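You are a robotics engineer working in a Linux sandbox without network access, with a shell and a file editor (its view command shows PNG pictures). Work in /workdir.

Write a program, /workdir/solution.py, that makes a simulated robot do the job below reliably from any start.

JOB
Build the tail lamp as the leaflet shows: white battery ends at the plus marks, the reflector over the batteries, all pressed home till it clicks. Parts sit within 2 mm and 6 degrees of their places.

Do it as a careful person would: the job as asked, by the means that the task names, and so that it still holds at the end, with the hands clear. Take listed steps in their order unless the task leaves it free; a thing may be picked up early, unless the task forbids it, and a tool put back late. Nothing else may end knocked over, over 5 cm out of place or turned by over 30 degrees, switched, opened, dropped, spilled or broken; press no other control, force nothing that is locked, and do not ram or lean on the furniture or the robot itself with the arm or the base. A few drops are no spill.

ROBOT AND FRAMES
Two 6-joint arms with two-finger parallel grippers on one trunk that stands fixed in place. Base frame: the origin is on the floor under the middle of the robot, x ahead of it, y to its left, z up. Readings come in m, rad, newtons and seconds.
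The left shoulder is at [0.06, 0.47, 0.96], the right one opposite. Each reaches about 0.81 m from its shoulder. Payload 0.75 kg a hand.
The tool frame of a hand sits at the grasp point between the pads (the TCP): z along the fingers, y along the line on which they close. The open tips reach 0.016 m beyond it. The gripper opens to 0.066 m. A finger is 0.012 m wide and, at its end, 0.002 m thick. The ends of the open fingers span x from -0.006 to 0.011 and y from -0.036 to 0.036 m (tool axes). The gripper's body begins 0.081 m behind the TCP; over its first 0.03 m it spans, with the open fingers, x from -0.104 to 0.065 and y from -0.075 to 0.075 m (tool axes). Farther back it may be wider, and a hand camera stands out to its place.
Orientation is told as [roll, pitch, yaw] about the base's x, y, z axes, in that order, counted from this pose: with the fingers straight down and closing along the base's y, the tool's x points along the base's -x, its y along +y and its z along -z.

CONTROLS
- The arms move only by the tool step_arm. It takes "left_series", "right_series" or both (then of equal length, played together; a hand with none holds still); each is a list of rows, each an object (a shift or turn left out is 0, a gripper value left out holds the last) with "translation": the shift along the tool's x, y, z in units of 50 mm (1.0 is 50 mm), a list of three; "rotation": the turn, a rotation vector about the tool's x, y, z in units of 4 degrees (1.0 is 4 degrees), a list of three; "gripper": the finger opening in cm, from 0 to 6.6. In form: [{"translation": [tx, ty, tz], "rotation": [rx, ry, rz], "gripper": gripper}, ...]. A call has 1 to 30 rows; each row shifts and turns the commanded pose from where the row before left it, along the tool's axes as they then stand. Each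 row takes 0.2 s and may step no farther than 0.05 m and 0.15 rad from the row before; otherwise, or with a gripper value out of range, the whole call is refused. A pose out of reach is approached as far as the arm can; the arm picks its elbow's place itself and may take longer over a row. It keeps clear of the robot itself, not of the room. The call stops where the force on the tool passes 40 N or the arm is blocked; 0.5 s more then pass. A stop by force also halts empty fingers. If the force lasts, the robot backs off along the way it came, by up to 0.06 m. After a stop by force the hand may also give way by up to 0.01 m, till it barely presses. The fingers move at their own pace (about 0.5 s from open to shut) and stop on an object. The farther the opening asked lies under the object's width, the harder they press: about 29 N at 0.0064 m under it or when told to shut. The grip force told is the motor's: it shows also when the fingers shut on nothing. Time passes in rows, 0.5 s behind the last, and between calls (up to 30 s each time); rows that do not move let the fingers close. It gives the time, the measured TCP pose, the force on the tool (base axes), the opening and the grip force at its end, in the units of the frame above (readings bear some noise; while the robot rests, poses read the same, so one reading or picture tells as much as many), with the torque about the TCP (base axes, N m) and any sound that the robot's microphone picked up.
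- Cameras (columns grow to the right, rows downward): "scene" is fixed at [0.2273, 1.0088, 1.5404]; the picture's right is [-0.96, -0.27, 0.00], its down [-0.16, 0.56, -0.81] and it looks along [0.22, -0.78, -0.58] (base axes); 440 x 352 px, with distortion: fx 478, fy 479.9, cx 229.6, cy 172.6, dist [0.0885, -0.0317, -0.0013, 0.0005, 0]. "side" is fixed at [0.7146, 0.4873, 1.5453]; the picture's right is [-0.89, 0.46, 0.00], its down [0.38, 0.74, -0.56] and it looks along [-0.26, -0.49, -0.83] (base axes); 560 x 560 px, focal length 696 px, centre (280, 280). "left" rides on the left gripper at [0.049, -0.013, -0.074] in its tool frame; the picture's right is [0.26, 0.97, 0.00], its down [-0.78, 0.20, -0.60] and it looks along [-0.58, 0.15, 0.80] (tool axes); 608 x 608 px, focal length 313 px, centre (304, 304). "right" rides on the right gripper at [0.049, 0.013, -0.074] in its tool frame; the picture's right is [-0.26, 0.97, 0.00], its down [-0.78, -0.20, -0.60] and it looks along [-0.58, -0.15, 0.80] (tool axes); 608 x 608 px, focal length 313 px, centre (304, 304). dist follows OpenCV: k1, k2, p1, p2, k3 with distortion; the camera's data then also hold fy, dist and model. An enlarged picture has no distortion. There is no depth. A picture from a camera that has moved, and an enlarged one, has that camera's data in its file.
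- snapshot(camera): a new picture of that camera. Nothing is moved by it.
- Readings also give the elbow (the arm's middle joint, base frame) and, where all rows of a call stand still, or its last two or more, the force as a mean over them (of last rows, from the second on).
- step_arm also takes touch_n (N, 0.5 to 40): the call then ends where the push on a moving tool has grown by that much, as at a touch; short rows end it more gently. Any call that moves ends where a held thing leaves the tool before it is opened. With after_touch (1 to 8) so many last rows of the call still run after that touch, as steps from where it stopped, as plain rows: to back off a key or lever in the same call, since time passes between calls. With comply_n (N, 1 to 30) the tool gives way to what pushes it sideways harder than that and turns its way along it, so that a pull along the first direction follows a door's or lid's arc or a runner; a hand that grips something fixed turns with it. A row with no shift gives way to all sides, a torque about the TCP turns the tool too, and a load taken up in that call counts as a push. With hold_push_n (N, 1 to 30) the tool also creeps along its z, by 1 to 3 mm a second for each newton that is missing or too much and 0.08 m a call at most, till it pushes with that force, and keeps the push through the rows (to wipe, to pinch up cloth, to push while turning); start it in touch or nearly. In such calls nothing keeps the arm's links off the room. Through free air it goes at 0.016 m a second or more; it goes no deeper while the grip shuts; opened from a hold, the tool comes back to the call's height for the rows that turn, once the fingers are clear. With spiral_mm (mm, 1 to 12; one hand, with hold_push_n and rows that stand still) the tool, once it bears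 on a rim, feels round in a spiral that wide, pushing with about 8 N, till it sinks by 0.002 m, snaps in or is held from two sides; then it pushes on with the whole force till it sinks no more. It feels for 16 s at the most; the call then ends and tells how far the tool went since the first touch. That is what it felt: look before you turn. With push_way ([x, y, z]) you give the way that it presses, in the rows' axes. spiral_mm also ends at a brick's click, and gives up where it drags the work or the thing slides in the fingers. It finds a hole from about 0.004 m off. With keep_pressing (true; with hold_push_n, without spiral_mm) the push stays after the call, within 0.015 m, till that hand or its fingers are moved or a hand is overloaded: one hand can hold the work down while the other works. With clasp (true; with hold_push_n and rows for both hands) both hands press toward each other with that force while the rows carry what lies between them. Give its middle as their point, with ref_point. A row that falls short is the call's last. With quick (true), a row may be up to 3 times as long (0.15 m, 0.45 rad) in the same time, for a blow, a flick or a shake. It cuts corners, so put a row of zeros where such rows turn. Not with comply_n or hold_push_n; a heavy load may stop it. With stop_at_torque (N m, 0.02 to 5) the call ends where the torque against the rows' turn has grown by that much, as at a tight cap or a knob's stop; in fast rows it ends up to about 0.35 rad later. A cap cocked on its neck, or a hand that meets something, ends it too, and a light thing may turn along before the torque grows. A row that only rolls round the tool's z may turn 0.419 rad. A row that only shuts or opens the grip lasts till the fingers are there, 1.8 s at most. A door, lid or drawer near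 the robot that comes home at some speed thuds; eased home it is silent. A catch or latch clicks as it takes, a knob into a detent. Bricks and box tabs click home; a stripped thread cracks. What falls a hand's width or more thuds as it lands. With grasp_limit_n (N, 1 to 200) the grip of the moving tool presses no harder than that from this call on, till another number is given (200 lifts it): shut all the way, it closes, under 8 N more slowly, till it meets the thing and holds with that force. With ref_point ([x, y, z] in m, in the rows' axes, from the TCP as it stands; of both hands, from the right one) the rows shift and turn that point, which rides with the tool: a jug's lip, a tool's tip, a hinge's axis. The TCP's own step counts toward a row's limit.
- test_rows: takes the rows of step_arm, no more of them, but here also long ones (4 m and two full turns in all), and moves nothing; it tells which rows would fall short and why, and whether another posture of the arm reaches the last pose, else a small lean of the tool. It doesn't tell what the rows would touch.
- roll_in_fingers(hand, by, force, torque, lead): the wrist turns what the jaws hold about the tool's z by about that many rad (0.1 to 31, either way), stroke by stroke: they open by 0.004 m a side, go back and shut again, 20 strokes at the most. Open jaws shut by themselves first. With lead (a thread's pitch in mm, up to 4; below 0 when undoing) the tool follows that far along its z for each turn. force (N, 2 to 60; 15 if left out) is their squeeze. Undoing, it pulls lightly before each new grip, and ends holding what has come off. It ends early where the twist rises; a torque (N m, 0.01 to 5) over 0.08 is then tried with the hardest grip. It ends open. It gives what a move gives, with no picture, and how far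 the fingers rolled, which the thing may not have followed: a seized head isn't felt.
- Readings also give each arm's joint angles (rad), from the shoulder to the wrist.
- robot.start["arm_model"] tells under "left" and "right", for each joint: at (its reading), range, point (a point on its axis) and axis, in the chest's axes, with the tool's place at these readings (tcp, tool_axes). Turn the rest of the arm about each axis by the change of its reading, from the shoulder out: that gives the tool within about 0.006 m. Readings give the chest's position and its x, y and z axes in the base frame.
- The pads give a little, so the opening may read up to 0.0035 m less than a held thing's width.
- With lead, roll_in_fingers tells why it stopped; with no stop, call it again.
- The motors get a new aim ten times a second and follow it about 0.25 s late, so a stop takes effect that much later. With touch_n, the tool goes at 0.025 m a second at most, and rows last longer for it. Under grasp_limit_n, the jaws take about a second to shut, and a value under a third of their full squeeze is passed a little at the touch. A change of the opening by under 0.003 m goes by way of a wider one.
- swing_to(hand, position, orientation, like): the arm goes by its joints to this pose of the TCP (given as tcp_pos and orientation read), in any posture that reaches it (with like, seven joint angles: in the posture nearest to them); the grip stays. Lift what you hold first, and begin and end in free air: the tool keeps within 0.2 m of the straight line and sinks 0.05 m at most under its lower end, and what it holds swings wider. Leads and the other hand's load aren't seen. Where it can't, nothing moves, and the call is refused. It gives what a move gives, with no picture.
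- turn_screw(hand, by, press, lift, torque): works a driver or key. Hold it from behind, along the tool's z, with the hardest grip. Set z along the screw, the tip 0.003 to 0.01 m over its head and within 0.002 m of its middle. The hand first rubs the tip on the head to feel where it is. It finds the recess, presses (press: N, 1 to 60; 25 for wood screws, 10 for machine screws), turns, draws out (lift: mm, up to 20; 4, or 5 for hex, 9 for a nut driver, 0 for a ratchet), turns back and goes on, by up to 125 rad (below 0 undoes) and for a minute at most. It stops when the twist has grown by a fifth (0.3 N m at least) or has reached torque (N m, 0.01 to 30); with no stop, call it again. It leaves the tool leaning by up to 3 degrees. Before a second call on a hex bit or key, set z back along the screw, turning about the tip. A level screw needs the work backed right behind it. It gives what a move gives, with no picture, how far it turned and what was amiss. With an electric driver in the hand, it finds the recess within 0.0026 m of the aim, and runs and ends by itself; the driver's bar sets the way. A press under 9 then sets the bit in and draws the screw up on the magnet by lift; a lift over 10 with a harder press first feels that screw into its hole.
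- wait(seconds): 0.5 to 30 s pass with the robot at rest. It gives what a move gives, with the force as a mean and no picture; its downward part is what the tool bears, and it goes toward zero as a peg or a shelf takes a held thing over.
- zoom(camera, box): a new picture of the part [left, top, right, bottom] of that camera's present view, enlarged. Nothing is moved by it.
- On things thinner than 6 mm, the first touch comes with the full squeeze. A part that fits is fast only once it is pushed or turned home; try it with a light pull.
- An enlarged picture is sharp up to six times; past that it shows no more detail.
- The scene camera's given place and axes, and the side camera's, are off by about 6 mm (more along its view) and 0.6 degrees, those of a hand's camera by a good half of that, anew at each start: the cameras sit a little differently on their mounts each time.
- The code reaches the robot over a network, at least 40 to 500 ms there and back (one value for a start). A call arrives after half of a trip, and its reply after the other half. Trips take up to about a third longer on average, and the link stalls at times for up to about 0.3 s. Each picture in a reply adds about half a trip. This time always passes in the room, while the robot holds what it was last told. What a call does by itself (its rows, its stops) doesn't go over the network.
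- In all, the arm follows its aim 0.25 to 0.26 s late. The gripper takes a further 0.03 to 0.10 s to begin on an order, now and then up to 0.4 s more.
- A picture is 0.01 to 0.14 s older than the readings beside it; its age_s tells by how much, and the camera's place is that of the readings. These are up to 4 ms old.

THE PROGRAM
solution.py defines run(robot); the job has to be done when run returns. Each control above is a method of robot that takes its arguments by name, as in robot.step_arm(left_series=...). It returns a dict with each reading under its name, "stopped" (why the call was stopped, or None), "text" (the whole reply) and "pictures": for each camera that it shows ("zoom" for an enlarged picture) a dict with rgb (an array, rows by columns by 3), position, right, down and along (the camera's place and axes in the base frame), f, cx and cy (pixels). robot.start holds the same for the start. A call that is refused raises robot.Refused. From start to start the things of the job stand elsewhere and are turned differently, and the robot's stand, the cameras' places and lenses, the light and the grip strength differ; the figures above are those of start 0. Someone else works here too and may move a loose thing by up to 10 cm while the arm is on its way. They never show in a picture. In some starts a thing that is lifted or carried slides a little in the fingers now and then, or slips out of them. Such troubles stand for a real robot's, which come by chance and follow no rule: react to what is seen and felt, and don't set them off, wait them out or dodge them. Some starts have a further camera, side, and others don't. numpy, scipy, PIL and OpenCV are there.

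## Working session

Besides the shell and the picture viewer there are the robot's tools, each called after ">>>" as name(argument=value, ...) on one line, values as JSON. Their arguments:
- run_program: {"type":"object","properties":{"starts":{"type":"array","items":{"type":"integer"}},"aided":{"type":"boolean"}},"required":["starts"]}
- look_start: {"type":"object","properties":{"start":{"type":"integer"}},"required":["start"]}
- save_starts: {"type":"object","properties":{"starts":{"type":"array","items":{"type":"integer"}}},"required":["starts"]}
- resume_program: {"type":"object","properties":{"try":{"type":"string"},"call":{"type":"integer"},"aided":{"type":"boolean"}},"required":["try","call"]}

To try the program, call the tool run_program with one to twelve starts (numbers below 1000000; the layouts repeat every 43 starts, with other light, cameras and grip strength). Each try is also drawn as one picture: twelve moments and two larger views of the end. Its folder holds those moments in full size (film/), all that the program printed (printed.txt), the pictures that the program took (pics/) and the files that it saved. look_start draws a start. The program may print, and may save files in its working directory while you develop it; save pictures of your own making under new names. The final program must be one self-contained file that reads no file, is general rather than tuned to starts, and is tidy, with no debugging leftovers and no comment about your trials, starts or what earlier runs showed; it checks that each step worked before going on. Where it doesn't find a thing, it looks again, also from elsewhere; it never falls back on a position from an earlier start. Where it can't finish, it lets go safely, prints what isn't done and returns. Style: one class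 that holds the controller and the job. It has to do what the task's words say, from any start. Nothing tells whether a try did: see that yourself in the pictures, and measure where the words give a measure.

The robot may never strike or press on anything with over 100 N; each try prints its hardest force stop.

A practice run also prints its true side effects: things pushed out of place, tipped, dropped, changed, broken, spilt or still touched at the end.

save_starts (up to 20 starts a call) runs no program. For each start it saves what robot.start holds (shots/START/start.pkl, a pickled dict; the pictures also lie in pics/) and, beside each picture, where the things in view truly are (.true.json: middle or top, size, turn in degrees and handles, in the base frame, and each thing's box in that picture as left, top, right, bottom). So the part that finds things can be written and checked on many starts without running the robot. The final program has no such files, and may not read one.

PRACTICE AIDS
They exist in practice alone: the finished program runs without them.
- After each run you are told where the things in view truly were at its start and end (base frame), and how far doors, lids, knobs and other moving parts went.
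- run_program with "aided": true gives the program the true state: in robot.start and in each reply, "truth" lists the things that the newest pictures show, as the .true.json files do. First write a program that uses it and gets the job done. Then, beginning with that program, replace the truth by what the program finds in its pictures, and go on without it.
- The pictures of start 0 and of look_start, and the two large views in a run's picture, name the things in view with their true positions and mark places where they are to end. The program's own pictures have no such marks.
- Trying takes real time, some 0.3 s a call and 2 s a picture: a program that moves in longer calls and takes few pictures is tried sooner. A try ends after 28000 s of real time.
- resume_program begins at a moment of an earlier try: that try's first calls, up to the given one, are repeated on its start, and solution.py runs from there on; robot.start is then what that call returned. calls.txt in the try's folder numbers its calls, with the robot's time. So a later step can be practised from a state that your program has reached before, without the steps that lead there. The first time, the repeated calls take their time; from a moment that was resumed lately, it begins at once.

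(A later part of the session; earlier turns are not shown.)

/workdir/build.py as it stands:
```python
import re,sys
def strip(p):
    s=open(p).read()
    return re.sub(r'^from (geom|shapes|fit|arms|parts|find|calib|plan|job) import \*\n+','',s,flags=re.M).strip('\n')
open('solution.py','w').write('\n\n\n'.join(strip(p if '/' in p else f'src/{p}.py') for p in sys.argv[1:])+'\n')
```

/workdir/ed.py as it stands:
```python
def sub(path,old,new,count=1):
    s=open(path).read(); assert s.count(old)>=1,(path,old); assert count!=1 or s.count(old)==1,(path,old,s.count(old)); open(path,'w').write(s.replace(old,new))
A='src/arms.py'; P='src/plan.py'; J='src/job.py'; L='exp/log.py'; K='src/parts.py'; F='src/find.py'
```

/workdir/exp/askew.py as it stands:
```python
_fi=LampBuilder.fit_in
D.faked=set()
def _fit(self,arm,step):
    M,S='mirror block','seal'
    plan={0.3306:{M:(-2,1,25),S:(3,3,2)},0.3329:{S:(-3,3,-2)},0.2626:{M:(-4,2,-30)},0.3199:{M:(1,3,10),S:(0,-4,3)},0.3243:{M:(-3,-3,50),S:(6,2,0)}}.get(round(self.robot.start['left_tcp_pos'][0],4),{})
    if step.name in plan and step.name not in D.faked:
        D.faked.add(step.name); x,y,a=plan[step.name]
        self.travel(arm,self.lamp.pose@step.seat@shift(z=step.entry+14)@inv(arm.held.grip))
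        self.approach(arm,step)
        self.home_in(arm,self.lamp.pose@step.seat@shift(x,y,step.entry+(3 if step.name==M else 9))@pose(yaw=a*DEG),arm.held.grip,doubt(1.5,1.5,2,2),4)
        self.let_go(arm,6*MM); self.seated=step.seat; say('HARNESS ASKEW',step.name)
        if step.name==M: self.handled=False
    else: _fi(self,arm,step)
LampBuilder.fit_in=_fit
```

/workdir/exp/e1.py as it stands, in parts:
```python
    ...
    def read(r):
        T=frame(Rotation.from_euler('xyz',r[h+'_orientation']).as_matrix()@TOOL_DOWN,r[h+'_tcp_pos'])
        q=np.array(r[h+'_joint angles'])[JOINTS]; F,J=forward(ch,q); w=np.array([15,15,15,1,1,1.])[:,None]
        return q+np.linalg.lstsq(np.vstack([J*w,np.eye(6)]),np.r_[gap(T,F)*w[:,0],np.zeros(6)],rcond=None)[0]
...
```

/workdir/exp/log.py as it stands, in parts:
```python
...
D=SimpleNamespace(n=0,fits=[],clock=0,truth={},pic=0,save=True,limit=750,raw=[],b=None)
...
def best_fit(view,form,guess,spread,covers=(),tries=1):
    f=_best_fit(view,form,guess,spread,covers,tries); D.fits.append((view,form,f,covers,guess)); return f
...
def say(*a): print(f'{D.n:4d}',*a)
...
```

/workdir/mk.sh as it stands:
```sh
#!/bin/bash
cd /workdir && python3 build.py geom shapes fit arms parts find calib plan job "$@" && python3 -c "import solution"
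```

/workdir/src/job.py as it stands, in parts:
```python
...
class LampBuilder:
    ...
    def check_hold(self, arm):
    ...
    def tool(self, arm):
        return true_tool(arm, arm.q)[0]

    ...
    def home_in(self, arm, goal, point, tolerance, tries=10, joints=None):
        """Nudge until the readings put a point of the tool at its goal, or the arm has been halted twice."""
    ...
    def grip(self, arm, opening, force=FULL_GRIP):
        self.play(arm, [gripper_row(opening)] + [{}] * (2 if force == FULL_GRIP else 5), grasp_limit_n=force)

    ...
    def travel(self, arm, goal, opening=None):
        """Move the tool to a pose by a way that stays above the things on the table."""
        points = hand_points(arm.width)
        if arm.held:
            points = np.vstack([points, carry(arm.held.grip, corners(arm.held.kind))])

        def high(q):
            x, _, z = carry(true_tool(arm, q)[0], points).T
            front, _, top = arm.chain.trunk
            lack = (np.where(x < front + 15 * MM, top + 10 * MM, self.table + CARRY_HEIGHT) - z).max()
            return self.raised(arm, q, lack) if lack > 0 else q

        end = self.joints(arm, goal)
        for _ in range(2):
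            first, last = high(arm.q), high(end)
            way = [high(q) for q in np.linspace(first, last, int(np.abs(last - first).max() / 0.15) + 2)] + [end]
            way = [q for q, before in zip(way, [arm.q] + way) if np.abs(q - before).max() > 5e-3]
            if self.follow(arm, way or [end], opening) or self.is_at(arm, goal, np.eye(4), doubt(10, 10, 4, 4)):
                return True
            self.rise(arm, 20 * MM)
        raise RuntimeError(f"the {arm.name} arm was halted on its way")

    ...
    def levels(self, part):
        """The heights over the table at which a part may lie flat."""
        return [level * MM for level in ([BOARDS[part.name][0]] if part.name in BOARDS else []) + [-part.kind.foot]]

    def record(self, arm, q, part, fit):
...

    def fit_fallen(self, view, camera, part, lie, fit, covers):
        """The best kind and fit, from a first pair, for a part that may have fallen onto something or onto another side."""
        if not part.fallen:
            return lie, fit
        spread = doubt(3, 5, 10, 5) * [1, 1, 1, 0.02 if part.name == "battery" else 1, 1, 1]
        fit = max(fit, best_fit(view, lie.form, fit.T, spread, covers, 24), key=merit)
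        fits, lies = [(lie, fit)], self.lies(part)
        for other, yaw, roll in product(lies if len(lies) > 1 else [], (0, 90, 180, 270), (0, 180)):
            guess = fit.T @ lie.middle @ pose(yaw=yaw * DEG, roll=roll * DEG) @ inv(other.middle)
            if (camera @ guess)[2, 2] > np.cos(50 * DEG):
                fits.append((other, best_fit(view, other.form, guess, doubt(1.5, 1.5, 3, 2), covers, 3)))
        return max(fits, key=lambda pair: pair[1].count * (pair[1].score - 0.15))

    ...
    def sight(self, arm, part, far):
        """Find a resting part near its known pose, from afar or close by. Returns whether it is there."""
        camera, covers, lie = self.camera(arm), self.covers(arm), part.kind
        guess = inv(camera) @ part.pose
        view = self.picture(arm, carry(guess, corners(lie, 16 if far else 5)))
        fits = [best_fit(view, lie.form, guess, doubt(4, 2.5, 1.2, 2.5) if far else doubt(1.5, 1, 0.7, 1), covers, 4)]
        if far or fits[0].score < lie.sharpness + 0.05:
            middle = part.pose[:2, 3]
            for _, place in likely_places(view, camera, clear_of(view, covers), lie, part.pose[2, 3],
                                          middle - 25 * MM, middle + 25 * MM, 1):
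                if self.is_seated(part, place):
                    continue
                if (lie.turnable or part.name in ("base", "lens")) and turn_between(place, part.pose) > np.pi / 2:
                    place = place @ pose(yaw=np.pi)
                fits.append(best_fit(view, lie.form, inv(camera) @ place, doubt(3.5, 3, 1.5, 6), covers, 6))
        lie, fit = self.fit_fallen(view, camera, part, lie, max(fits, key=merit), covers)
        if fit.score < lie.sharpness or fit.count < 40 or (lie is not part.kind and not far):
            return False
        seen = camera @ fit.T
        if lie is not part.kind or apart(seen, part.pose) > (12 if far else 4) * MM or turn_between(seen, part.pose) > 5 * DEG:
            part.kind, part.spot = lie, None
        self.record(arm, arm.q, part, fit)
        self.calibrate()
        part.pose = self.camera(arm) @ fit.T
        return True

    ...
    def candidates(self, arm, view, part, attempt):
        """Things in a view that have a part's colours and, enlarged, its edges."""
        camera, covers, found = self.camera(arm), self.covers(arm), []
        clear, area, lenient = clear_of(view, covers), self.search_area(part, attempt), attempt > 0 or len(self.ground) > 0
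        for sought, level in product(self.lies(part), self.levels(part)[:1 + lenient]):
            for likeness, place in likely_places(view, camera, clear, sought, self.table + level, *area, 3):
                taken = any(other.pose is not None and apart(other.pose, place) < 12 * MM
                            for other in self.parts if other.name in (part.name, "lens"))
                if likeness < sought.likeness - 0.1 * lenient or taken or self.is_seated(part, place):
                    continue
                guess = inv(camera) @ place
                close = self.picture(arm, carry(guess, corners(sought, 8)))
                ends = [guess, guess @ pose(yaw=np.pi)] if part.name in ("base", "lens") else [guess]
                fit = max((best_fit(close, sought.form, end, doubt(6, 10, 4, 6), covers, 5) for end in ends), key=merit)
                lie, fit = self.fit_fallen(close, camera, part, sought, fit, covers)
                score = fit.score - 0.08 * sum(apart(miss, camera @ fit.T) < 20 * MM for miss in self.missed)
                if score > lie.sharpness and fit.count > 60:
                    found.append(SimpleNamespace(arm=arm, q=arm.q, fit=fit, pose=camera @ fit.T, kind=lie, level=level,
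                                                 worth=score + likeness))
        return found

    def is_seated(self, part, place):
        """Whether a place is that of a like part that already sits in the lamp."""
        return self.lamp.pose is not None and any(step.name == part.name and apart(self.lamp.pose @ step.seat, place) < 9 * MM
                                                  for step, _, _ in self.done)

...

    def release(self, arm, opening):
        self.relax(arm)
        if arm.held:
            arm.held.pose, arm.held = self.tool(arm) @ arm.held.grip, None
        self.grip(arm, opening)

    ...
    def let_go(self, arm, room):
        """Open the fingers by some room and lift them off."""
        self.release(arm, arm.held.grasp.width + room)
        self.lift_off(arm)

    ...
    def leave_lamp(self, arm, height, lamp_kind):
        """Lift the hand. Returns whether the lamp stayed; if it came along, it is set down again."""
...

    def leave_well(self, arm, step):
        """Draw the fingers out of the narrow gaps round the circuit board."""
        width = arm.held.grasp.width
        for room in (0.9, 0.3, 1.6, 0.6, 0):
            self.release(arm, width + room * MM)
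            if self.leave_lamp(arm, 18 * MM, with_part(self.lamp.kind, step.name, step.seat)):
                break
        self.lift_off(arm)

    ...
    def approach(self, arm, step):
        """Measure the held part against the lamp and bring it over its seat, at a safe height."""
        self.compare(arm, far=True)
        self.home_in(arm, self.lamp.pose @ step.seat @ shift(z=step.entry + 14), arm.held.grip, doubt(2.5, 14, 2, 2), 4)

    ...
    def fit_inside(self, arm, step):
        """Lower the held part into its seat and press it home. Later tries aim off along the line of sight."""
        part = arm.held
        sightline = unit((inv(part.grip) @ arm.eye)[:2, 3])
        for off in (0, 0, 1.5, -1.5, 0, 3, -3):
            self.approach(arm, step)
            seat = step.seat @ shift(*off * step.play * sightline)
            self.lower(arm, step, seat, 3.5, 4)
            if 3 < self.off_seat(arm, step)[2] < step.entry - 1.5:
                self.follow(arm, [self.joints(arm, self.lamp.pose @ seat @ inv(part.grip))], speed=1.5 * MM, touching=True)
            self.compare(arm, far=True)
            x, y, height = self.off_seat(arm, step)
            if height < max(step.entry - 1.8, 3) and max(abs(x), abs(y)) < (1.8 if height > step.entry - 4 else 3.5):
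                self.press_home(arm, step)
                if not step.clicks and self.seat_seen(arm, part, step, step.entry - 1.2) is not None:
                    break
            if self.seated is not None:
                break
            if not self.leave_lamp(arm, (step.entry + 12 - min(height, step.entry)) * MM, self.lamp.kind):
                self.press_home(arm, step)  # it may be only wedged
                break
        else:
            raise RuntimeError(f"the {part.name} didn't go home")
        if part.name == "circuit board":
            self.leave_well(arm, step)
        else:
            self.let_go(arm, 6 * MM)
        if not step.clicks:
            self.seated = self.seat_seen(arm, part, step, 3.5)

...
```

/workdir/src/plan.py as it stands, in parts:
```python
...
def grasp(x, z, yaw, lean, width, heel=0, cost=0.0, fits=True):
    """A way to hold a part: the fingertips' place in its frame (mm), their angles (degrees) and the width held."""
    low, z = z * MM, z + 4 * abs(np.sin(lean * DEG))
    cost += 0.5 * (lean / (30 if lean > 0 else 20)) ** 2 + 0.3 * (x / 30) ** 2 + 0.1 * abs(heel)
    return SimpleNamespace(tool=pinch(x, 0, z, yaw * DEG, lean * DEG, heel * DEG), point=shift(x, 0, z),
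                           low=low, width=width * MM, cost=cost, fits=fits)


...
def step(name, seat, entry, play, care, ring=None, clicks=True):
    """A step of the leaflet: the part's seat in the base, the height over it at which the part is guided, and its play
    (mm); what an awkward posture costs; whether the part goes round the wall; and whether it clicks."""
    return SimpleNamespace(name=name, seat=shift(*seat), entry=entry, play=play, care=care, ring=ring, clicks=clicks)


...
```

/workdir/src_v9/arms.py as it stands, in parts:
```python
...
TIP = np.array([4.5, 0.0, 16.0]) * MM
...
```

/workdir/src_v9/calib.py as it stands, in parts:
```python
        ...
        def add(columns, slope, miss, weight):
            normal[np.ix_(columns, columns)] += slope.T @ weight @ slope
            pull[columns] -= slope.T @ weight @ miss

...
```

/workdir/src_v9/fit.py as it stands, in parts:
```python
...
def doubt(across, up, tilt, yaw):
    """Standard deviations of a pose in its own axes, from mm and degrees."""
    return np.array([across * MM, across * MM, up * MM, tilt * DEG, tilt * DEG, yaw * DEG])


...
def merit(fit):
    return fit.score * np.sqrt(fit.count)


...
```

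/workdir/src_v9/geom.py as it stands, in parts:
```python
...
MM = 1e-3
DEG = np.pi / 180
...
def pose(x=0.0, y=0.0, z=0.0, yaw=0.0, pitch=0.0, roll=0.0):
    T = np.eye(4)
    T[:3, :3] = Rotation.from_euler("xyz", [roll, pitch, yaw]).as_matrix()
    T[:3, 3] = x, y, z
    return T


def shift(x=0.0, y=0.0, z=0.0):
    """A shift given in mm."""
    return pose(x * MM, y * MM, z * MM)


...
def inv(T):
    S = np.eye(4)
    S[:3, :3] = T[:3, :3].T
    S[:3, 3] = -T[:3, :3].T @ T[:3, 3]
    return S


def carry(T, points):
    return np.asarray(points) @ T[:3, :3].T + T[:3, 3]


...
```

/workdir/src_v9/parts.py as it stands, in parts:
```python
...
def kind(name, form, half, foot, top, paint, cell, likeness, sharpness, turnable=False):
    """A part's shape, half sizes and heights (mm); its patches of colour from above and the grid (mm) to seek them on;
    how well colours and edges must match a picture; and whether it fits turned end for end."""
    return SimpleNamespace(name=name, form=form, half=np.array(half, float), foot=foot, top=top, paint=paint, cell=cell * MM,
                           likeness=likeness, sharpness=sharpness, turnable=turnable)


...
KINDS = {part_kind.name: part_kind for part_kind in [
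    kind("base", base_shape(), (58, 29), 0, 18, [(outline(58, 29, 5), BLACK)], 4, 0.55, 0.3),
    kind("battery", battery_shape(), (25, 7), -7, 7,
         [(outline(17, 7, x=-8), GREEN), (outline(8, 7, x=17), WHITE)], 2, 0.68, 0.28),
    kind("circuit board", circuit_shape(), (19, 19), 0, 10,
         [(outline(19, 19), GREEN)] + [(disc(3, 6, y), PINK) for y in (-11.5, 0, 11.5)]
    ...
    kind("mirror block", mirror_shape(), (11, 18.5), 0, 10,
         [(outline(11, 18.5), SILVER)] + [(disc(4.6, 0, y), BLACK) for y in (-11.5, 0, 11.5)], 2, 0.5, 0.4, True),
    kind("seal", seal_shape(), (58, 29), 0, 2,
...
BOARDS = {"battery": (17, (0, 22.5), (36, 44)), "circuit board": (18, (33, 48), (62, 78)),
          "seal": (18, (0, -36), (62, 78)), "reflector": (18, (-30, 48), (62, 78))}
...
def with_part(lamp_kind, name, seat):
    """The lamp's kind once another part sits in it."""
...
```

```bash
cd /workdir; cat > e8.py <<'E'
from ed import *
sub(K,"for y in (-11.5, 0, 11.5)], 2, 0.5, 0.4, True),","for y in (-11.5, 0, 11.5)], 2, 0.5, 0.45, True),")
sub(J,'''    def fit_fallen(self, view, camera, part, lie, fit, covers):
        """The best kind and fit, from a first pair, for a part that may have fallen onto something or onto another side."""
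        if not part.fallen:
            return lie, fit
        spread = doubt(3, 5, 10, 5) * [1, 1, 1, 0.02 if part.name == "battery" else 1, 1, 1]
        fit = max(fit, best_fit(view, lie.form, fit.T, spread, covers, 24), key=merit)
        fits, lies = [(lie, fit)], self.lies(part)
        for other, yaw, roll in product(lies if len(lies) > 1 else [], (0, 90, 180, 270), (0, 180)):
            guess = fit.T @ lie.middle @ pose(yaw=yaw * DEG, roll=roll * DEG) @ inv(other.middle)
            if (camera @ guess)[2, 2] > np.cos(50 * DEG):
                fits.append((other, best_fit(view, other.form, guess, doubt(1.5, 1.5, 3, 2), covers, 3)))
''','''    def fit_fallen(self, view, camera, part, lie, guess, fit, covers):
        """The best kind and fit, from a first pair, for a part that may have fallen onto something or onto another side."""
        if not part.fallen:
            return lie, fit
        freedom = [1, 1, 1, 0.02 if part.name == "battery" else 1, 1, 1]
        fit = max(fit, best_fit(view, lie.form, fit.T, doubt(3, 5, 10, 5) * freedom, covers, 24), key=merit)
        if fit.score < lie.sharpness + 0.06 and lie.half.max() < 30:
            tilted = best_fit(view, lie.form, guess @ shift(z=4), doubt(12, 8, 25, 20) * freedom, covers, 60)
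            if tilted.score > lie.sharpness + 0.06 and merit(tilted) > merit(fit):
                fit = tilted
        fits, lies = [(lie, fit)], self.lies(part)
        for other, yaw, roll in product(lies if len(lies) > 1 else [], (0, 90, 180, 270), (0, 180)):
            turned = fit.T @ lie.middle @ pose(yaw=yaw * DEG, roll=roll * DEG) @ inv(other.middle)
            if (camera @ turned)[2, 2] > np.cos(50 * DEG):
                fits.append((other, best_fit(view, other.form, turned, doubt(1.5, 1.5, 3, 2), covers, 3)))
''')
sub(J,'''                if self.is_seated(part, place):
                    continue
                if (lie.turnable''','''                if (lie.turnable''')
sub(J,'''        lie, fit = self.fit_fallen(view, camera, part, lie, max(fits, key=merit), covers)
        if fit.score < lie.sharpness or fit.count < 40 or (lie is not part.kind and not far):
            return False
        seen = camera @ fit.T
''','''        fit = max(fits, key=lambda fit: merit(fit) * (not self.is_seated(part, camera @ fit.T)))
        lie, fit = self.fit_fallen(view, camera, part, lie, guess, fit, covers)
        seen = camera @ fit.T
        if fit.score < lie.sharpness or fit.count < 40 or (lie is not part.kind and not far) or self.is_seated(part, seen):
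            return False
''')
sub(J,"self.fit_fallen(close, camera, part, sought, fit, covers)","self.fit_fallen(close, camera, part, sought, guess, fit, covers)")
sub(J,"                if score > lie.sharpness and fit.count > 60:","                if score > lie.sharpness and fit.count > 60 and not self.is_seated(part, camera @ fit.T):")
sub(J,'''        """The heights over the table at which a part may lie flat."""
        return [level * MM for level in ([BOARDS[part.name][0]] if part.name in BOARDS else []) + [-part.kind.foot]]
''','''        """The heights over the table at which a part may lie: on a board or the lamp, and on the table."""
        raised = [BOARDS[part.name][0]] if part.name in BOARDS else [KINDS["base"].top] * part.fallen
        return [level * MM for level in raised + [-part.kind.foot]]
''')
sub(J,'''    def leave_well(self, arm, step):
        """Draw the fingers out of the narrow gaps round the circuit board."""
        width = arm.held.grasp.width
        for room in (0.9, 0.3, 1.6, 0.6, 0):
            self.release(arm, width + room * MM)
            if self.leave_lamp(arm, 18 * MM, with_part(self.lamp.kind, step.name, step.seat)):
''','''    def leave_well(self, arm, width, rooms, lamp_kind):
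        """Draw the fingers out of narrow gaps in the lamp, opened by the first room (mm) at which they don't jam."""
        for room in rooms:
            self.release(arm, width + room * MM)
            if self.leave_lamp(arm, 18 * MM, lamp_kind):
''')
sub(J,"            self.leave_well(arm, step)\n","            self.leave_well(arm, part.grasp.width, (0.9, 0.3, 1.6, 0.6, 0), with_part(self.lamp.kind, step.name, step.seat))\n")
sub(J,'''        if arm.held:
            self.let_go(arm, 10 * MM)
        elif not arm.parked:
''','''        if self.is_in_well(arm):
            self.leave_well(arm, arm.width, (4, 2, 7), self.lamp.kind)
        elif arm.held:
            self.let_go(arm, 10 * MM)
        elif not arm.parked:
''')
sub(J,'''    def release(self, arm, opening):''','''    def is_in_well(self, arm):
        """Whether the fingertips are down among the things inside the lamp's wall."""
        if self.lamp.pose is None or arm.width > 54 * MM:
            return False
        return np.all(np.abs(carry(inv(self.lamp.pose) @ self.tool(arm), TIP)) < np.array([58, 29, 21]) * MM)

    def release(self, arm, opening):''')
E
python3 e8.py; python3 - <<'E'
s=open('exp/askew.py').read()
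s=s.replace("{0.3306:{M:(-2,1,25),S:(3,3,2)},0.3329:{S:(-3,3,-2)},0.2626:{M:(-4,2,-30)},0.3199:{M:(1,3,10),S:(0,-4,3)},0.3243:{M:(-3,-3,50),S:(6,2,0)}}","{0.3306:{M:(-2,1,25),S:(3,3,2)},0.2626:{M:(-4,2,-30)}}")
s+='''
_fi2=LampBuilder.fit_in
def _fit2(self,arm,step):
    plan={0.3329:{0:(3,-2,6),1:(-3,1,-4),2:(-3,2,12),6:(4,3,10)},0.3199:{1:(4,6,10),2:(2,-3,-8),5:(5,4,5)},0.3243:{0:(-6,-8,20),1:(0,2,0),2:(-6,0,30),6:(-5,2,-20)}}.get(round(self.robot.start['left_tcp_pos'][0],4),{})
    k=len(self.done)
    if k in plan and k not in D.faked:
        D.faked.add(k); x,y,a=plan[k]
        self.travel(arm,self.lamp.pose@step.seat@shift(z=step.entry+14)@inv(arm.held.grip))
        self.approach(arm,step)
        self.home_in(arm,self.lamp.pose@step.seat@shift(x,y,step.entry+10)@pose(yaw=a*DEG),arm.held.grip,doubt(1.5,3,2,2),3)
        say('HARNESS DROP',step.name); self.grip(arm,arm.width+10*MM); self.grip(arm,0) if k<5 else None; w=arm.width; arm.width=0
        try: self.check_hold(arm)
        finally: arm.width=w
    _fi2(self,arm,step)
LampBuilder.fit_in=_fit2
D.limit=900
'''
open('exp/askew.py','w').write(s)
E
./mk.sh exp/log.py exp/askew.py
```

```text
(no output)
```

>>> run_program(starts=[1,4,6,7,8,99,100,101,102,103,104,106])

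```text
start 1: the program ran to its end; ended at 930 s after 444 calls; force stops 0; side effects: none; picture: runs/034_start1/film.png
truly, at the start (base frame, m): lamp base middle [0.445, 0.005, 0.749], turned 179.0 degrees; mirror block middle [0.604, 0.024, 0.745], turned -86.0 degrees; white seal middle [0.529, 0.197, 0.759], turned -64.0 degrees; green battery middle [0.286, -0.055, 0.757], turned -91.0 degrees; green battery middle [0.331, -0.056, 0.757], turned 89.0 degrees; circuit board middle [0.439, 0.19, 0.763], turned -64.0 degrees; red lens middle [0.505, -0.169, 0.753], turned 45.0 degrees; red reflector middle [0.468, 0.133, 0.761], turned -64.0 degrees; ribbed board middle [0.497, 0.181, 0.749], turned -64.0 degrees; ribbed board middle [0.309, -0.055, 0.748], turned -91.0 degrees; dome nut middle [0.576, 0.333, 0.756], turned -90.0 degrees; dome nut middle [0.576, 0.397, 0.756], turned -90.0 degrees
truly, at the end (base frame, m): lamp base middle [0.324, 0.035, 0.749], turned 0.0 degrees; mirror block middle [0.359, 0.035, 0.759], turned 0.0 degrees; white seal middle [0.324, 0.035, 0.746], turned -1.0 degrees; green battery middle [0.301, 0.022, 0.754], turned -1.0 degrees; green battery middle [0.301, 0.048, 0.754], turned 0.0 degrees; circuit board middle [0.353, 0.035, 0.757], turned 0.0 degrees; red lens middle [0.324, 0.035, 0.761], turned 0.0 degrees; red reflector middle [0.298, 0.035, 0.775], turned -1.0 degrees; dust cap middle [0.548, 0.52, 0.75], turned -90.0 degrees; dome nut middle [0.576, 0.397, 0.756], turned -90.0 degrees; dome nut middle [0.576, 0.333, 0.756], turned -90.0 degrees; ribbed board middle [0.497, 0.181, 0.749], turned -64.0 degrees; ribbed board middle [0.31, -0.055, 0.748], turned -91.0 degrees; pedal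 end plate middle [0.626, 0.365, 0.759], turned -90.0 degrees
The lamp is built.
 troubles 1

start 4: the program ran to its end; ended at 851 s after 379 calls; force stops 0; side effects: none; picture: runs/034_start4/film.png
truly, at the start (base frame, m): lamp base middle [0.404, 0.021, 0.749], turned 13.0 degrees; mirror block middle [0.306, -0.015, 0.745], turned -157.0 degrees; white seal middle [0.481, 0.189, 0.759], turned -81.0 degrees; green battery middle [0.362, -0.166, 0.757], turned -69.0 degrees; green battery middle [0.405, -0.15, 0.757], turned 111.0 degrees; circuit board middle [0.393, 0.209, 0.763], turned -81.0 degrees; red lens middle [0.557, -0.127, 0.753], turned 171.0 degrees; red reflector middle [0.403, 0.146, 0.761], turned -81.0 degrees; ribbed board middle [0.446, 0.183, 0.749], turned -81.0 degrees; ribbed board middle [0.384, -0.158, 0.748], turned -69.0 degrees; dome nut middle [0.576, 0.333, 0.756], turned -90.0 degrees; dome nut middle [0.576, 0.397, 0.756], turned -90.0 degrees; pedal end plate middle [0.626, 0.365, 0.759], turned -90.0 degrees
truly, at the end (base frame, m): lamp base middle [0.377, 0.036, 0.749], turned -139.0 degrees; mirror block middle [0.351, 0.013, 0.759], turned -139.0 degrees; white seal middle [0.378, 0.036, 0.746], turned -139.0 degrees; green battery middle [0.403, 0.041, 0.755], turned -139.0 degrees; green battery middle [0.386, 0.061, 0.754], turned -140.0 degrees; circuit board middle [0.355, 0.017, 0.757], turned -138.0 degrees; red lens middle [0.377, 0.036, 0.761], turned -140.0 degrees; red reflector middle [0.397, 0.053, 0.775], turned -140.0 degrees; ribbed board middle [0.384, -0.157, 0.748], turned -70.0 degrees; ribbed board middle [0.446, 0.183, 0.749], turned -81.0 degrees; dust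 cap middle [0.548, 0.52, 0.75], turned -90.0 degrees; dome nut middle [0.576, 0.397, 0.756], turned -90.0 degrees; dome nut middle [0.576, 0.333, 0.756], turned -90.0 degrees; pedal end plate middle [0.626, 0.365, 0.759], turned -90.0 degrees
The lamp is built.
 troubles 4

start 6: the program ran to its end; ended at 899 s after 462 calls; force stops 0; side effects: none; picture: runs/034_start6/film.png
truly, at the start (base frame, m): lamp base middle [0.596, 0.017, 0.749], turned 139.0 degrees; mirror block middle [0.406, 0.2, 0.745], turned 171.0 degrees; white seal middle [0.575, 0.261, 0.759], turned -57.0 degrees; green battery middle [0.379, -0.093, 0.757], turned -111.0 degrees; green battery middle [0.421, -0.109, 0.757], turned 69.0 degrees; circuit board middle [0.486, 0.244, 0.763], turned -57.0 degrees; red lens middle [0.548, -0.129, 0.753], turned -95.0 degrees; red reflector middle [0.521, 0.19, 0.761], turned -57.0 degrees; ribbed board middle [0.4, -0.101, 0.748], turned -111.0 degrees; ribbed board middle [0.545, 0.241, 0.749], turned -57.0 degrees
truly, at the end (base frame, m): lamp base middle [0.371, 0.029, 0.749], turned -99.0 degrees; mirror block middle [0.365, -0.005, 0.759], turned -98.0 degrees; white seal middle [0.371, 0.029, 0.746], turned -99.0 degrees; green battery middle [0.362, 0.054, 0.755], turned -99.0 degrees; green battery middle [0.388, 0.049, 0.754], turned -98.0 degrees; circuit board middle [0.367, 0.0, 0.757], turned -99.0 degrees; red lens middle [0.371, 0.029, 0.761], turned -99.0 degrees; red reflector middle [0.376, 0.054, 0.775], turned -99.0 degrees; ribbed board middle [0.545, 0.241, 0.749], turned -57.0 degrees; ribbed board middle [0.403, -0.102, 0.748], turned -110.0 degrees; dome nut middle [0.626, 0.383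, 0.756], turned -90.0 degrees; dome nut middle [0.626, 0.447, 0.756], turned -90.0 degrees; dust cap middle [0.598, 0.57, 0.75], turned -90.0 degrees
The lamp is built.
 troubles 4

start 7: the program ran to its end; ended at 854 s after 430 calls; force stops 0; side effects: none; picture: runs/034_start7/film.png
truly, at the start (base frame, m): lamp base middle [0.502, 0.04, 0.749], turned -102.0 degrees; mirror block middle [0.299, 0.005, 0.745], turned 159.0 degrees; white seal middle [0.51, 0.207, 0.759], turned -94.0 degrees; green battery middle [0.285, -0.096, 0.757], turned -114.0 degrees; green battery middle [0.326, -0.114, 0.757], turned 66.0 degrees; circuit board middle [0.429, 0.247, 0.763], turned -94.0 degrees; red lens middle [0.478, -0.113, 0.753], turned -135.0 degrees; red reflector middle [0.424, 0.183, 0.761], turned -94.0 degrees; ribbed board middle [0.305, -0.105, 0.748], turned -114.0 degrees; ribbed board middle [0.474, 0.21, 0.749], turned -94.0 degrees
truly, at the end (base frame, m): lamp base middle [0.369, -0.015, 0.749], turned -104.0 degrees; mirror block middle [0.361, -0.048, 0.759], turned 76.0 degrees; white seal middle [0.369, -0.014, 0.746], turned -104.0 degrees; green battery middle [0.362, 0.011, 0.754], turned -104.0 degrees; green battery middle [0.387, 0.005, 0.755], turned -103.0 degrees; circuit board middle [0.362, -0.043, 0.757], turned -103.0 degrees; red lens middle [0.369, -0.015, 0.761], turned -104.0 degrees; red reflector middle [0.375, 0.011, 0.775], turned -103.0 degrees; dome nut middle [0.526, 0.383, 0.756], turned -90.0 degrees; dome nut middle [0.526, 0.447, 0.756], turned -90.0 degrees; ribbed board middle [0.299, -0.116, 0.748], turned -116.0 degrees; ribbed board middle [0.474, 0.21, 0.749], turned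 -94.0 degrees; dust cap middle [0.498, 0.57, 0.75], turned -90.0 degrees; pedal end plate middle [0.576, 0.415, 0.759], turned -90.0 degrees; peg board middle [0.608, 0.415, 0.752], turned -90.0 degrees; amber reflector middle [0.63, 0.383, 0.78], turned 0.0 degrees
The lamp is built.
 troubles 1

start 8: the program ran to its end; ended at 975 s after 468 calls; force stops 0; side effects: none; picture: runs/034_start8/film.png
truly, at the start (base frame, m): lamp base middle [0.552, 0.091, 0.749], turned 75.0 degrees; mirror block middle [0.298, -0.123, 0.745], turned 84.0 degrees; white seal middle [0.392, 0.126, 0.759], turned -58.0 degrees; green battery middle [0.344, -0.041, 0.757], turned -92.0 degrees; green battery middle [0.389, -0.042, 0.757], turned 88.0 degrees; circuit board middle [0.302, 0.111, 0.763], turned -58.0 degrees; red lens middle [0.543, -0.059, 0.753], turned 40.0 degrees; red reflector middle [0.336, 0.056, 0.761], turned -58.0 degrees; ribbed board middle [0.366, -0.041, 0.748], turned -92.0 degrees; ribbed board middle [0.361, 0.107, 0.749], turned -58.0 degrees
truly, at the end (base frame, m): lamp base middle [0.468, 0.229, 0.749], turned 122.0 degrees; mirror block middle [0.449, 0.259, 0.759], turned 123.0 degrees; white seal middle [0.468, 0.229, 0.746], turned -58.0 degrees; green battery middle [0.469, 0.203, 0.754], turned 121.0 degrees; green battery middle [0.491, 0.217, 0.755], turned 122.0 degrees; circuit board middle [0.452, 0.254, 0.757], turned 122.0 degrees; red lens middle [0.468, 0.229, 0.761], turned 122.0 degrees; red reflector middle [0.481, 0.207, 0.775], turned -58.0 degrees; dome nut middle [0.526, 0.433, 0.756], turned -90.0 degrees; dome nut middle [0.526, 0.497, 0.756], turned -90.0 degrees; ribbed board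 middle [0.361, 0.107, 0.749], turned -58.0 degrees; pedal end plate middle [0.576, 0.465, 0.759], turned -90.0 degrees; dust cap middle [0.498, 0.62, 0.75], turned -90.0 degrees; amber reflector middle [0.63, 0.433, 0.78], turned 0.0 degrees; peg board middle [0.608, 0.465, 0.752], turned -90.0 degrees; amber reflector middle [0.63, 0.497, 0.78], turned 0.0 degrees
The lamp is built.
 troubles 6

start 99: the program ran to its end; ended at 916 s after 453 calls; force stops 0; side effects: none; picture: runs/034_start99/film.png
truly, at the start (base frame, m): lamp base middle [0.53, -0.026, 0.749], turned -147.0 degrees; mirror block middle [0.418, 0.089, 0.745], turned -110.0 degrees; white seal middle [0.385, 0.2, 0.759], turned -117.0 degrees; green battery middle [0.319, -0.017, 0.757], turned -56.0 degrees; green battery middle [0.357, 0.008, 0.757], turned 124.0 degrees; circuit board middle [0.327, 0.269, 0.763], turned -117.0 degrees; red lens middle [0.534, -0.137, 0.753], turned 11.0 degrees; red reflector middle [0.297, 0.212, 0.761], turned -117.0 degrees; ribbed board middle [0.353, 0.217, 0.749], turned -117.0 degrees; ribbed board middle [0.338, -0.004, 0.748], turned -56.0 degrees; leaflet middle [0.736, 0.067, 0.873], turned -86.0 degrees
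truly, at the end (base frame, m): lamp base middle [0.381, 0.387, 0.749], turned -44.0 degrees; mirror block middle [0.406, 0.362, 0.759], turned -44.0 degrees; white seal middle [0.38, 0.386, 0.746], turned -44.0 degrees; green battery middle [0.373, 0.412, 0.755], turned -43.0 degrees; green battery middle [0.355, 0.393, 0.754], turned -44.0 degrees; circuit board middle [0.402, 0.366, 0.757], turned -44.0 degrees; red lens middle [0.381, 0.387, 0.761], turned -44.0 degrees; red reflector middle [0.362, 0.405, 0.775], turned -44.0 degrees; ribbed board middle [0.353, 0.217, 0.749], turned -117.0 degrees; dome nut middle [0.526, 0.383, 0.756], turned -90.0 degrees; dome nut middle [0.526, 0.447, 0.756], turned -90.0 degrees; dust cap middle [0.498, 0.57, 0.75], turned -90.0 degrees; pedal end plate middle [0.576, 0.415, 0.759], turned -90.0 degrees; peg board middle [0.608, 0.415, 0.752], turned -90.0 degrees; amber reflector middle [0.63, 0.383, 0.78], turned 0.0 degrees; amber reflector middle [0.63, 0.447, 0.78], turned 0.0 degrees
The lamp is built.
 troubles 3

start 100: the program ran to its end; ended at 1018 s after 493 calls; force stops 0; side effects: none; picture: runs/034_start100/film.png
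truly, at the start (base frame, m): lamp base middle [0.433, -0.043, 0.749], turned 106.0 degrees; mirror block middle [0.48, 0.059, 0.745], turned -132.0 degrees; white seal middle [0.422, 0.214, 0.759], turned -81.0 degrees; green battery middle [0.298, -0.104, 0.757], turned -86.0 degrees; green battery middle [0.343, -0.101, 0.757], turned 94.0 degrees; circuit board middle [0.334, 0.234, 0.763], turned -81.0 degrees; red lens middle [0.329, 0.027, 0.753], turned 95.0 degrees; red reflector middle [0.344, 0.171, 0.761], turned -81.0 degrees; ribbed board middle [0.32, -0.103, 0.748], turned -86.0 degrees; ribbed board middle [0.387, 0.208, 0.749], turned -81.0 degrees; dome nut middle [0.526, 0.383, 0.756], turned -90.0 degrees; pedal end plate middle [0.576, 0.415, 0.759], turned -90.0 degrees; amber reflector middle [0.63, 0.383, 0.78], turned 0.0 degrees; leaflet middle [0.734, 0.113, 0.873], turned -85.0 degrees; peg board middle [0.608, 0.415, 0.752], turned -90.0 degrees; amber reflector middle [0.63, 0.447, 0.78], turned 0.0 degrees
truly, at the end (base frame, m): lamp base middle [0.387, 0.346, 0.749], turned 179.0 degrees; mirror block middle [0.352, 0.347, 0.759], turned 179.0 degrees; white seal middle [0.386, 0.347, 0.746], turned 0.0 degrees; green battery middle [0.41, 0.359, 0.754], turned 179.0 degrees; green battery middle [0.409, 0.333, 0.754], turned -179.0 degrees; circuit board middle [0.358, 0.346, 0.757], turned 179.0 degrees; red lens middle [0.387, 0.346, 0.761], turned 179.0 degrees; red reflector middle [0.413, 0.346, 0.775], turned 0.0 degrees; ribbed board middle [0.387, 0.208, 0.749], turned -81.0 degrees; dome nut middle [0.526, 0.383, 0.756], turned -90.0 degrees; dome nut middle [0.526, 0.447, 0.756], turned -90.0 degrees; dust cap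 middle [0.498, 0.57, 0.75], turned -90.0 degrees; ribbed board middle [0.322, -0.103, 0.748], turned -86.0 degrees; pedal end plate middle [0.576, 0.415, 0.759], turned -90.0 degrees; peg board middle [0.608, 0.415, 0.752], turned -90.0 degrees; amber reflector middle [0.63, 0.383, 0.78], turned 0.0 degrees
The lamp is built.
 troubles 3

start 101: the program ran to its end; ended at 635 s after 274 calls; force stops 0; side effects: none; picture: runs/034_start101/film.png
truly, at the start (base frame, m): lamp base middle [0.293, -0.008, 0.749], turned -94.0 degrees; mirror block middle [0.203, 0.148, 0.745], turned -122.0 degrees; white seal middle [0.429, 0.146, 0.759], turned -88.0 degrees; green battery middle [0.291, -0.128, 0.757], turned -109.0 degrees; green battery middle [0.334, -0.143, 0.757], turned 71.0 degrees; circuit board middle [0.344, 0.177, 0.763], turned -88.0 degrees; red lens middle [0.457, -0.048, 0.753], turned -122.0 degrees; red reflector middle [0.346, 0.113, 0.761], turned -88.0 degrees; ribbed board middle [0.393, 0.145, 0.749], turned -88.0 degrees; ribbed board middle [0.313, -0.136, 0.748], turned -109.0 degrees; dome nut middle [0.476, 0.333, 0.756], turned -90.0 degrees; leaflet middle [0.686, 0.06, 0.873], turned -100.0 degrees; amber reflector middle [0.58, 0.333, 0.78], turned 0.0 degrees; pedal end plate middle [0.526, 0.365, 0.759], turned -90.0 degrees; dome nut middle [0.476, 0.397, 0.756], turned -90.0 degrees; peg board middle [0.558, 0.365, 0.752], turned -90.0 degrees
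truly, at the end (base frame, m): lamp base middle [0.288, 0.04, 0.749], turned -60.0 degrees; mirror block middle [0.203, 0.148, 0.745], turned -122.0 degrees; white seal middle [0.429, 0.146, 0.759], turned -88.0 degrees; green battery middle [0.265, 0.053, 0.755], turned -60.0 degrees; green battery middle [0.288, 0.066, 0.754], turned -59.0 degrees; circuit board middle [0.302, 0.014, 0.757], turned -60.0 degrees; red lens middle [0.457, -0.048, 0.753], turned -122.0 degrees; red reflector middle [0.346, 0.113, 0.761], turned -88.0 degrees; dome nut middle [0.476, 0.397, 0.756], turned -90.0 degrees; dust cap middle [0.448, 0.52, 0.75], turned -90.0 degrees; dome nut middle [0.476, 0.333, 0.756], turned -90.0 degrees; ribbed board middle [0.313, -0.136, 0.748], turned -109.0 degrees; pedal end plate middle [0.526, 0.365, 0.759], turned -90.0 degrees; ribbed board middle [0.393, 0.145, 0.749], turned -88.0 degrees; amber reflector middle [0.58, 0.397, 0.78], turned 0.0 degrees; peg board middle [0.558, 0.365, 0.752], turned -90.0 degrees
Giving up: the mirror block could not be fitted.
Not done: mirror block, seal, lens, reflector.
 troubles 10

start 102: the program ran to its end; ended at 786 s after 345 calls; force stops 0; side effects: none; picture: runs/034_start102/film.png
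truly, at the start (base frame, m): lamp base middle [0.326, 0.064, 0.749], turned 109.0 degrees; mirror block middle [0.469, 0.212, 0.745], turned -13.0 degrees; white seal middle [0.367, 0.263, 0.759], turned -62.0 degrees; green battery middle [0.322, -0.076, 0.757], turned -77.0 degrees; green battery middle [0.366, -0.066, 0.757], turned 103.0 degrees; circuit board middle [0.277, 0.253, 0.763], turned -62.0 degrees; red lens middle [0.502, -0.019, 0.753], turned -41.0 degrees; red reflector middle [0.307, 0.197, 0.761], turned -62.0 degrees; ribbed board middle [0.344, -0.071, 0.748], turned -77.0 degrees; ribbed board middle [0.335, 0.246, 0.749], turned -62.0 degrees; dome nut middle [0.526, 0.433, 0.756], turned -90.0 degrees; leaflet middle [0.699, 0.092, 0.873], turned -87.0 degrees; amber reflector middle [0.63, 0.433, 0.78], turned 0.0 degrees; pedal end plate middle [0.576, 0.465, 0.759], turned -90.0 degrees; dome nut middle [0.526, 0.497, 0.756], turned -90.0 degrees; peg board middle [0.608, 0.465, 0.752], turned -90.0 degrees
truly, at the end (base frame, m): lamp base middle [0.329, 0.081, 0.749], turned 110.0 degrees; mirror block middle [0.317, 0.114, 0.759], turned -70.0 degrees; white seal middle [0.329, 0.081, 0.746], turned -70.0 degrees; green battery middle [0.325, 0.055, 0.755], turned 112.0 degrees; green battery middle [0.349, 0.064, 0.754], turned 110.0 degrees; circuit board middle [0.319, 0.108, 0.757], turned 110.0 degrees; red lens middle [0.329, 0.081, 0.761], turned 111.0 degrees; red reflector middle [0.338, 0.057, 0.775], turned -69.0 degrees; ribbed board middle [0.335, 0.246, 0.749], turned -62.0 degrees; dome nut middle [0.526, 0.433, 0.756], turned -90.0 degrees; dome nut middle [0.526, 0.497, 0.756], turned -90.0 degrees; pedal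 end plate middle [0.576, 0.465, 0.759], turned -90.0 degrees; dust cap middle [0.498, 0.62, 0.75], turned -90.0 degrees; ribbed board middle [0.341, -0.071, 0.748], turned -77.0 degrees; amber reflector middle [0.63, 0.433, 0.78], turned 0.0 degrees; peg board middle [0.608, 0.465, 0.752], turned -90.0 degrees
The lamp is built.
 troubles 0

start 103: the program ran to its end; ended at 719 s after 339 calls; force stops 0; side effects: none; picture: runs/034_start103/film.png
truly, at the start (base frame, m): lamp base middle [0.487, 0.059, 0.749], turned -116.0 degrees; mirror block middle [0.276, 0.029, 0.745], turned 38.0 degrees; white seal middle [0.363, 0.184, 0.759], turned -93.0 degrees; green battery middle [0.297, -0.095, 0.757], turned -71.0 degrees; green battery middle [0.34, -0.08, 0.757], turned 109.0 degrees; circuit board middle [0.281, 0.223, 0.763], turned -93.0 degrees; red lens middle [0.5, -0.122, 0.753], turned -68.0 degrees; red reflector middle [0.278, 0.159, 0.761], turned -93.0 degrees; ribbed board middle [0.319, -0.088, 0.748], turned -71.0 degrees; ribbed board middle [0.327, 0.187, 0.749], turned -93.0 degrees; dome nut middle [0.526, 0.383, 0.756], turned -90.0 degrees
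truly, at the end (base frame, m): lamp base middle [0.369, 0.031, 0.749], turned -121.0 degrees; mirror block middle [0.351, 0.0, 0.759], turned 59.0 degrees; white seal middle [0.368, 0.03, 0.746], turned -121.0 degrees; green battery middle [0.392, 0.044, 0.754], turned -122.0 degrees; green battery middle [0.37, 0.057, 0.754], turned -123.0 degrees; circuit board middle [0.354, 0.006, 0.757], turned -121.0 degrees; red lens middle [0.369, 0.031, 0.761], turned -122.0 degrees; red reflector middle [0.382, 0.053, 0.775], turned -121.0 degrees; ribbed board middle [0.327, 0.187, 0.749], turned -93.0 degrees; dome nut middle [0.526, 0.383, 0.756], turned -90.0 degrees; dome nut middle [0.526, 0.447, 0.756], turned -90.0 degrees; dust cap middle [0.498, 0.57, 0.75], turned -90.0 degrees; pedal end plate middle [0.576, 0.415, 0.759], turned -90.0 degrees; ribbed board middle [0.32, -0.087, 0.748], turned -71.0 degrees; peg board middle [0.608, 0.415, 0.752], turned -90.0 degrees; amber reflector middle [0.63, 0.383, 0.78], turned 0.0 degrees
The lamp is built.
 troubles 0

start 104: the program ran to its end; ended at 654 s after 329 calls; force stops 0; side effects: none; picture: runs/034_start104/film.png
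truly, at the start (base frame, m): lamp base middle [0.514, 0.043, 0.749], turned 143.0 degrees; mirror block middle [0.254, -0.218, 0.745], turned -55.0 degrees; white seal middle [0.37, 0.022, 0.759], turned -96.0 degrees; green battery middle [0.329, -0.186, 0.757], turned -106.0 degrees; green battery middle [0.372, -0.198, 0.757], turned 74.0 degrees; circuit board middle [0.289, 0.064, 0.763], turned -96.0 degrees; red lens middle [0.485, -0.181, 0.753], turned 179.0 degrees; red reflector middle [0.283, 0.0, 0.761], turned -96.0 degrees; ribbed board middle [0.351, -0.192, 0.748], turned -106.0 degrees; ribbed board middle [0.334, 0.025, 0.749], turned -96.0 degrees; leaflet middle [0.711, -0.025, 0.873], turned -94.0 degrees; dome nut middle [0.526, 0.283, 0.756], turned -90.0 degrees
truly, at the end (base frame, m): lamp base middle [0.383, -0.101, 0.749], turned 157.0 degrees; mirror block middle [0.351, -0.088, 0.759], turned -22.0 degrees; white seal middle [0.384, -0.102, 0.746], turned 157.0 degrees; green battery middle [0.41, -0.099, 0.755], turned 157.0 degrees; green battery middle [0.4, -0.122, 0.754], turned 157.0 degrees; circuit board middle [0.357, -0.09, 0.757], turned 157.0 degrees; red lens middle [0.383, -0.101, 0.761], turned 157.0 degrees; red reflector middle [0.407, -0.111, 0.775], turned 157.0 degrees; ribbed board middle [0.352, -0.193, 0.748], turned -106.0 degrees; dust cap middle [0.498, 0.47, 0.75], turned -90.0 degrees; dome nut middle [0.526, 0.347, 0.756], turned -90.0 degrees; dome nut middle [0.526, 0.283, 0.756], turned -90.0 degrees; pedal end plate middle [0.576, 0.315, 0.759], turned -90.0 degrees; amber reflector middle [0.63, 0.347, 0.78], turned 0.0 degrees; peg board middle [0.608, 0.315, 0.752], turned -90.0 degrees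; amber reflector middle [0.63, 0.283, 0.78], turned 0.0 degrees
The lamp is built.
 troubles 0

start 106: the program ran to its end; ended at 591 s after 299 calls; force stops 0; side effects: none; picture: runs/034_start106/film.png
truly, at the start (base frame, m): lamp base middle [0.42, 0.132, 0.749], turned -5.0 degrees; mirror block middle [0.289, 0.116, 0.745], turned -152.0 degrees; white seal middle [0.395, 0.304, 0.759], turned -67.0 degrees; green battery middle [0.386, -0.047, 0.757], turned -93.0 degrees; green battery middle [0.431, -0.05, 0.757], turned 87.0 degrees; circuit board middle [0.304, 0.302, 0.763], turned -67.0 degrees; red lens middle [0.515, -0.002, 0.753], turned -100.0 degrees; red reflector middle [0.329, 0.243, 0.761], turned -67.0 degrees; ribbed board middle [0.362, 0.29, 0.749], turned -67.0 degrees; ribbed board middle [0.409, -0.048, 0.748], turned -93.0 degrees; dome nut middle [0.526, 0.483, 0.756], turned -90.0 degrees; dome nut middle [0.526, 0.547, 0.756], turned -90.0 degrees; pedal end plate middle [0.576, 0.515, 0.759], turned -90.0 degrees; amber reflector middle [0.63, 0.483, 0.78], turned 0.0 degrees; leaflet middle [0.713, 0.15, 0.873], turned -100.0 degrees; peg board middle [0.608, 0.515, 0.752], turned -90.0 degrees
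truly, at the end (base frame, m): lamp base middle [0.295, -0.022, 0.749], turned -122.0 degrees; mirror block middle [0.276, -0.051, 0.759], turned -122.0 degrees; white seal middle [0.294, -0.022, 0.746], turned -122.0 degrees; green battery middle [0.296, 0.004, 0.754], turned -121.0 degrees; green battery middle [0.318, -0.01, 0.754], turned -121.0 degrees; circuit board middle [0.279, -0.047, 0.757], turned -121.0 degrees; red lens middle [0.295, -0.022, 0.761], turned -122.0 degrees; red reflector middle [0.308, 0.0, 0.775], turned -122.0 degrees; ribbed board middle [0.361, 0.29, 0.749], turned -67.0 degrees; dome nut middle [0.526, 0.483, 0.756], turned -90.0 degrees; dome nut middle [0.526, 0.547, 0.756], turned -90.0 degrees; pedal end plate middle [0.576, 0.515, 0.759], turned -90.0 degrees; dust cap middle [0.498, 0.67, 0.75], turned -90.0 degrees; amber reflector middle [0.63, 0.483, 0.78], turned 0.0 degrees; ribbed board middle [0.408, -0.049, 0.748], turned -93.0 degrees; peg board middle [0.608, 0.515, 0.752], turned -90.0 degrees
The lamp is built.
 troubles 0
```

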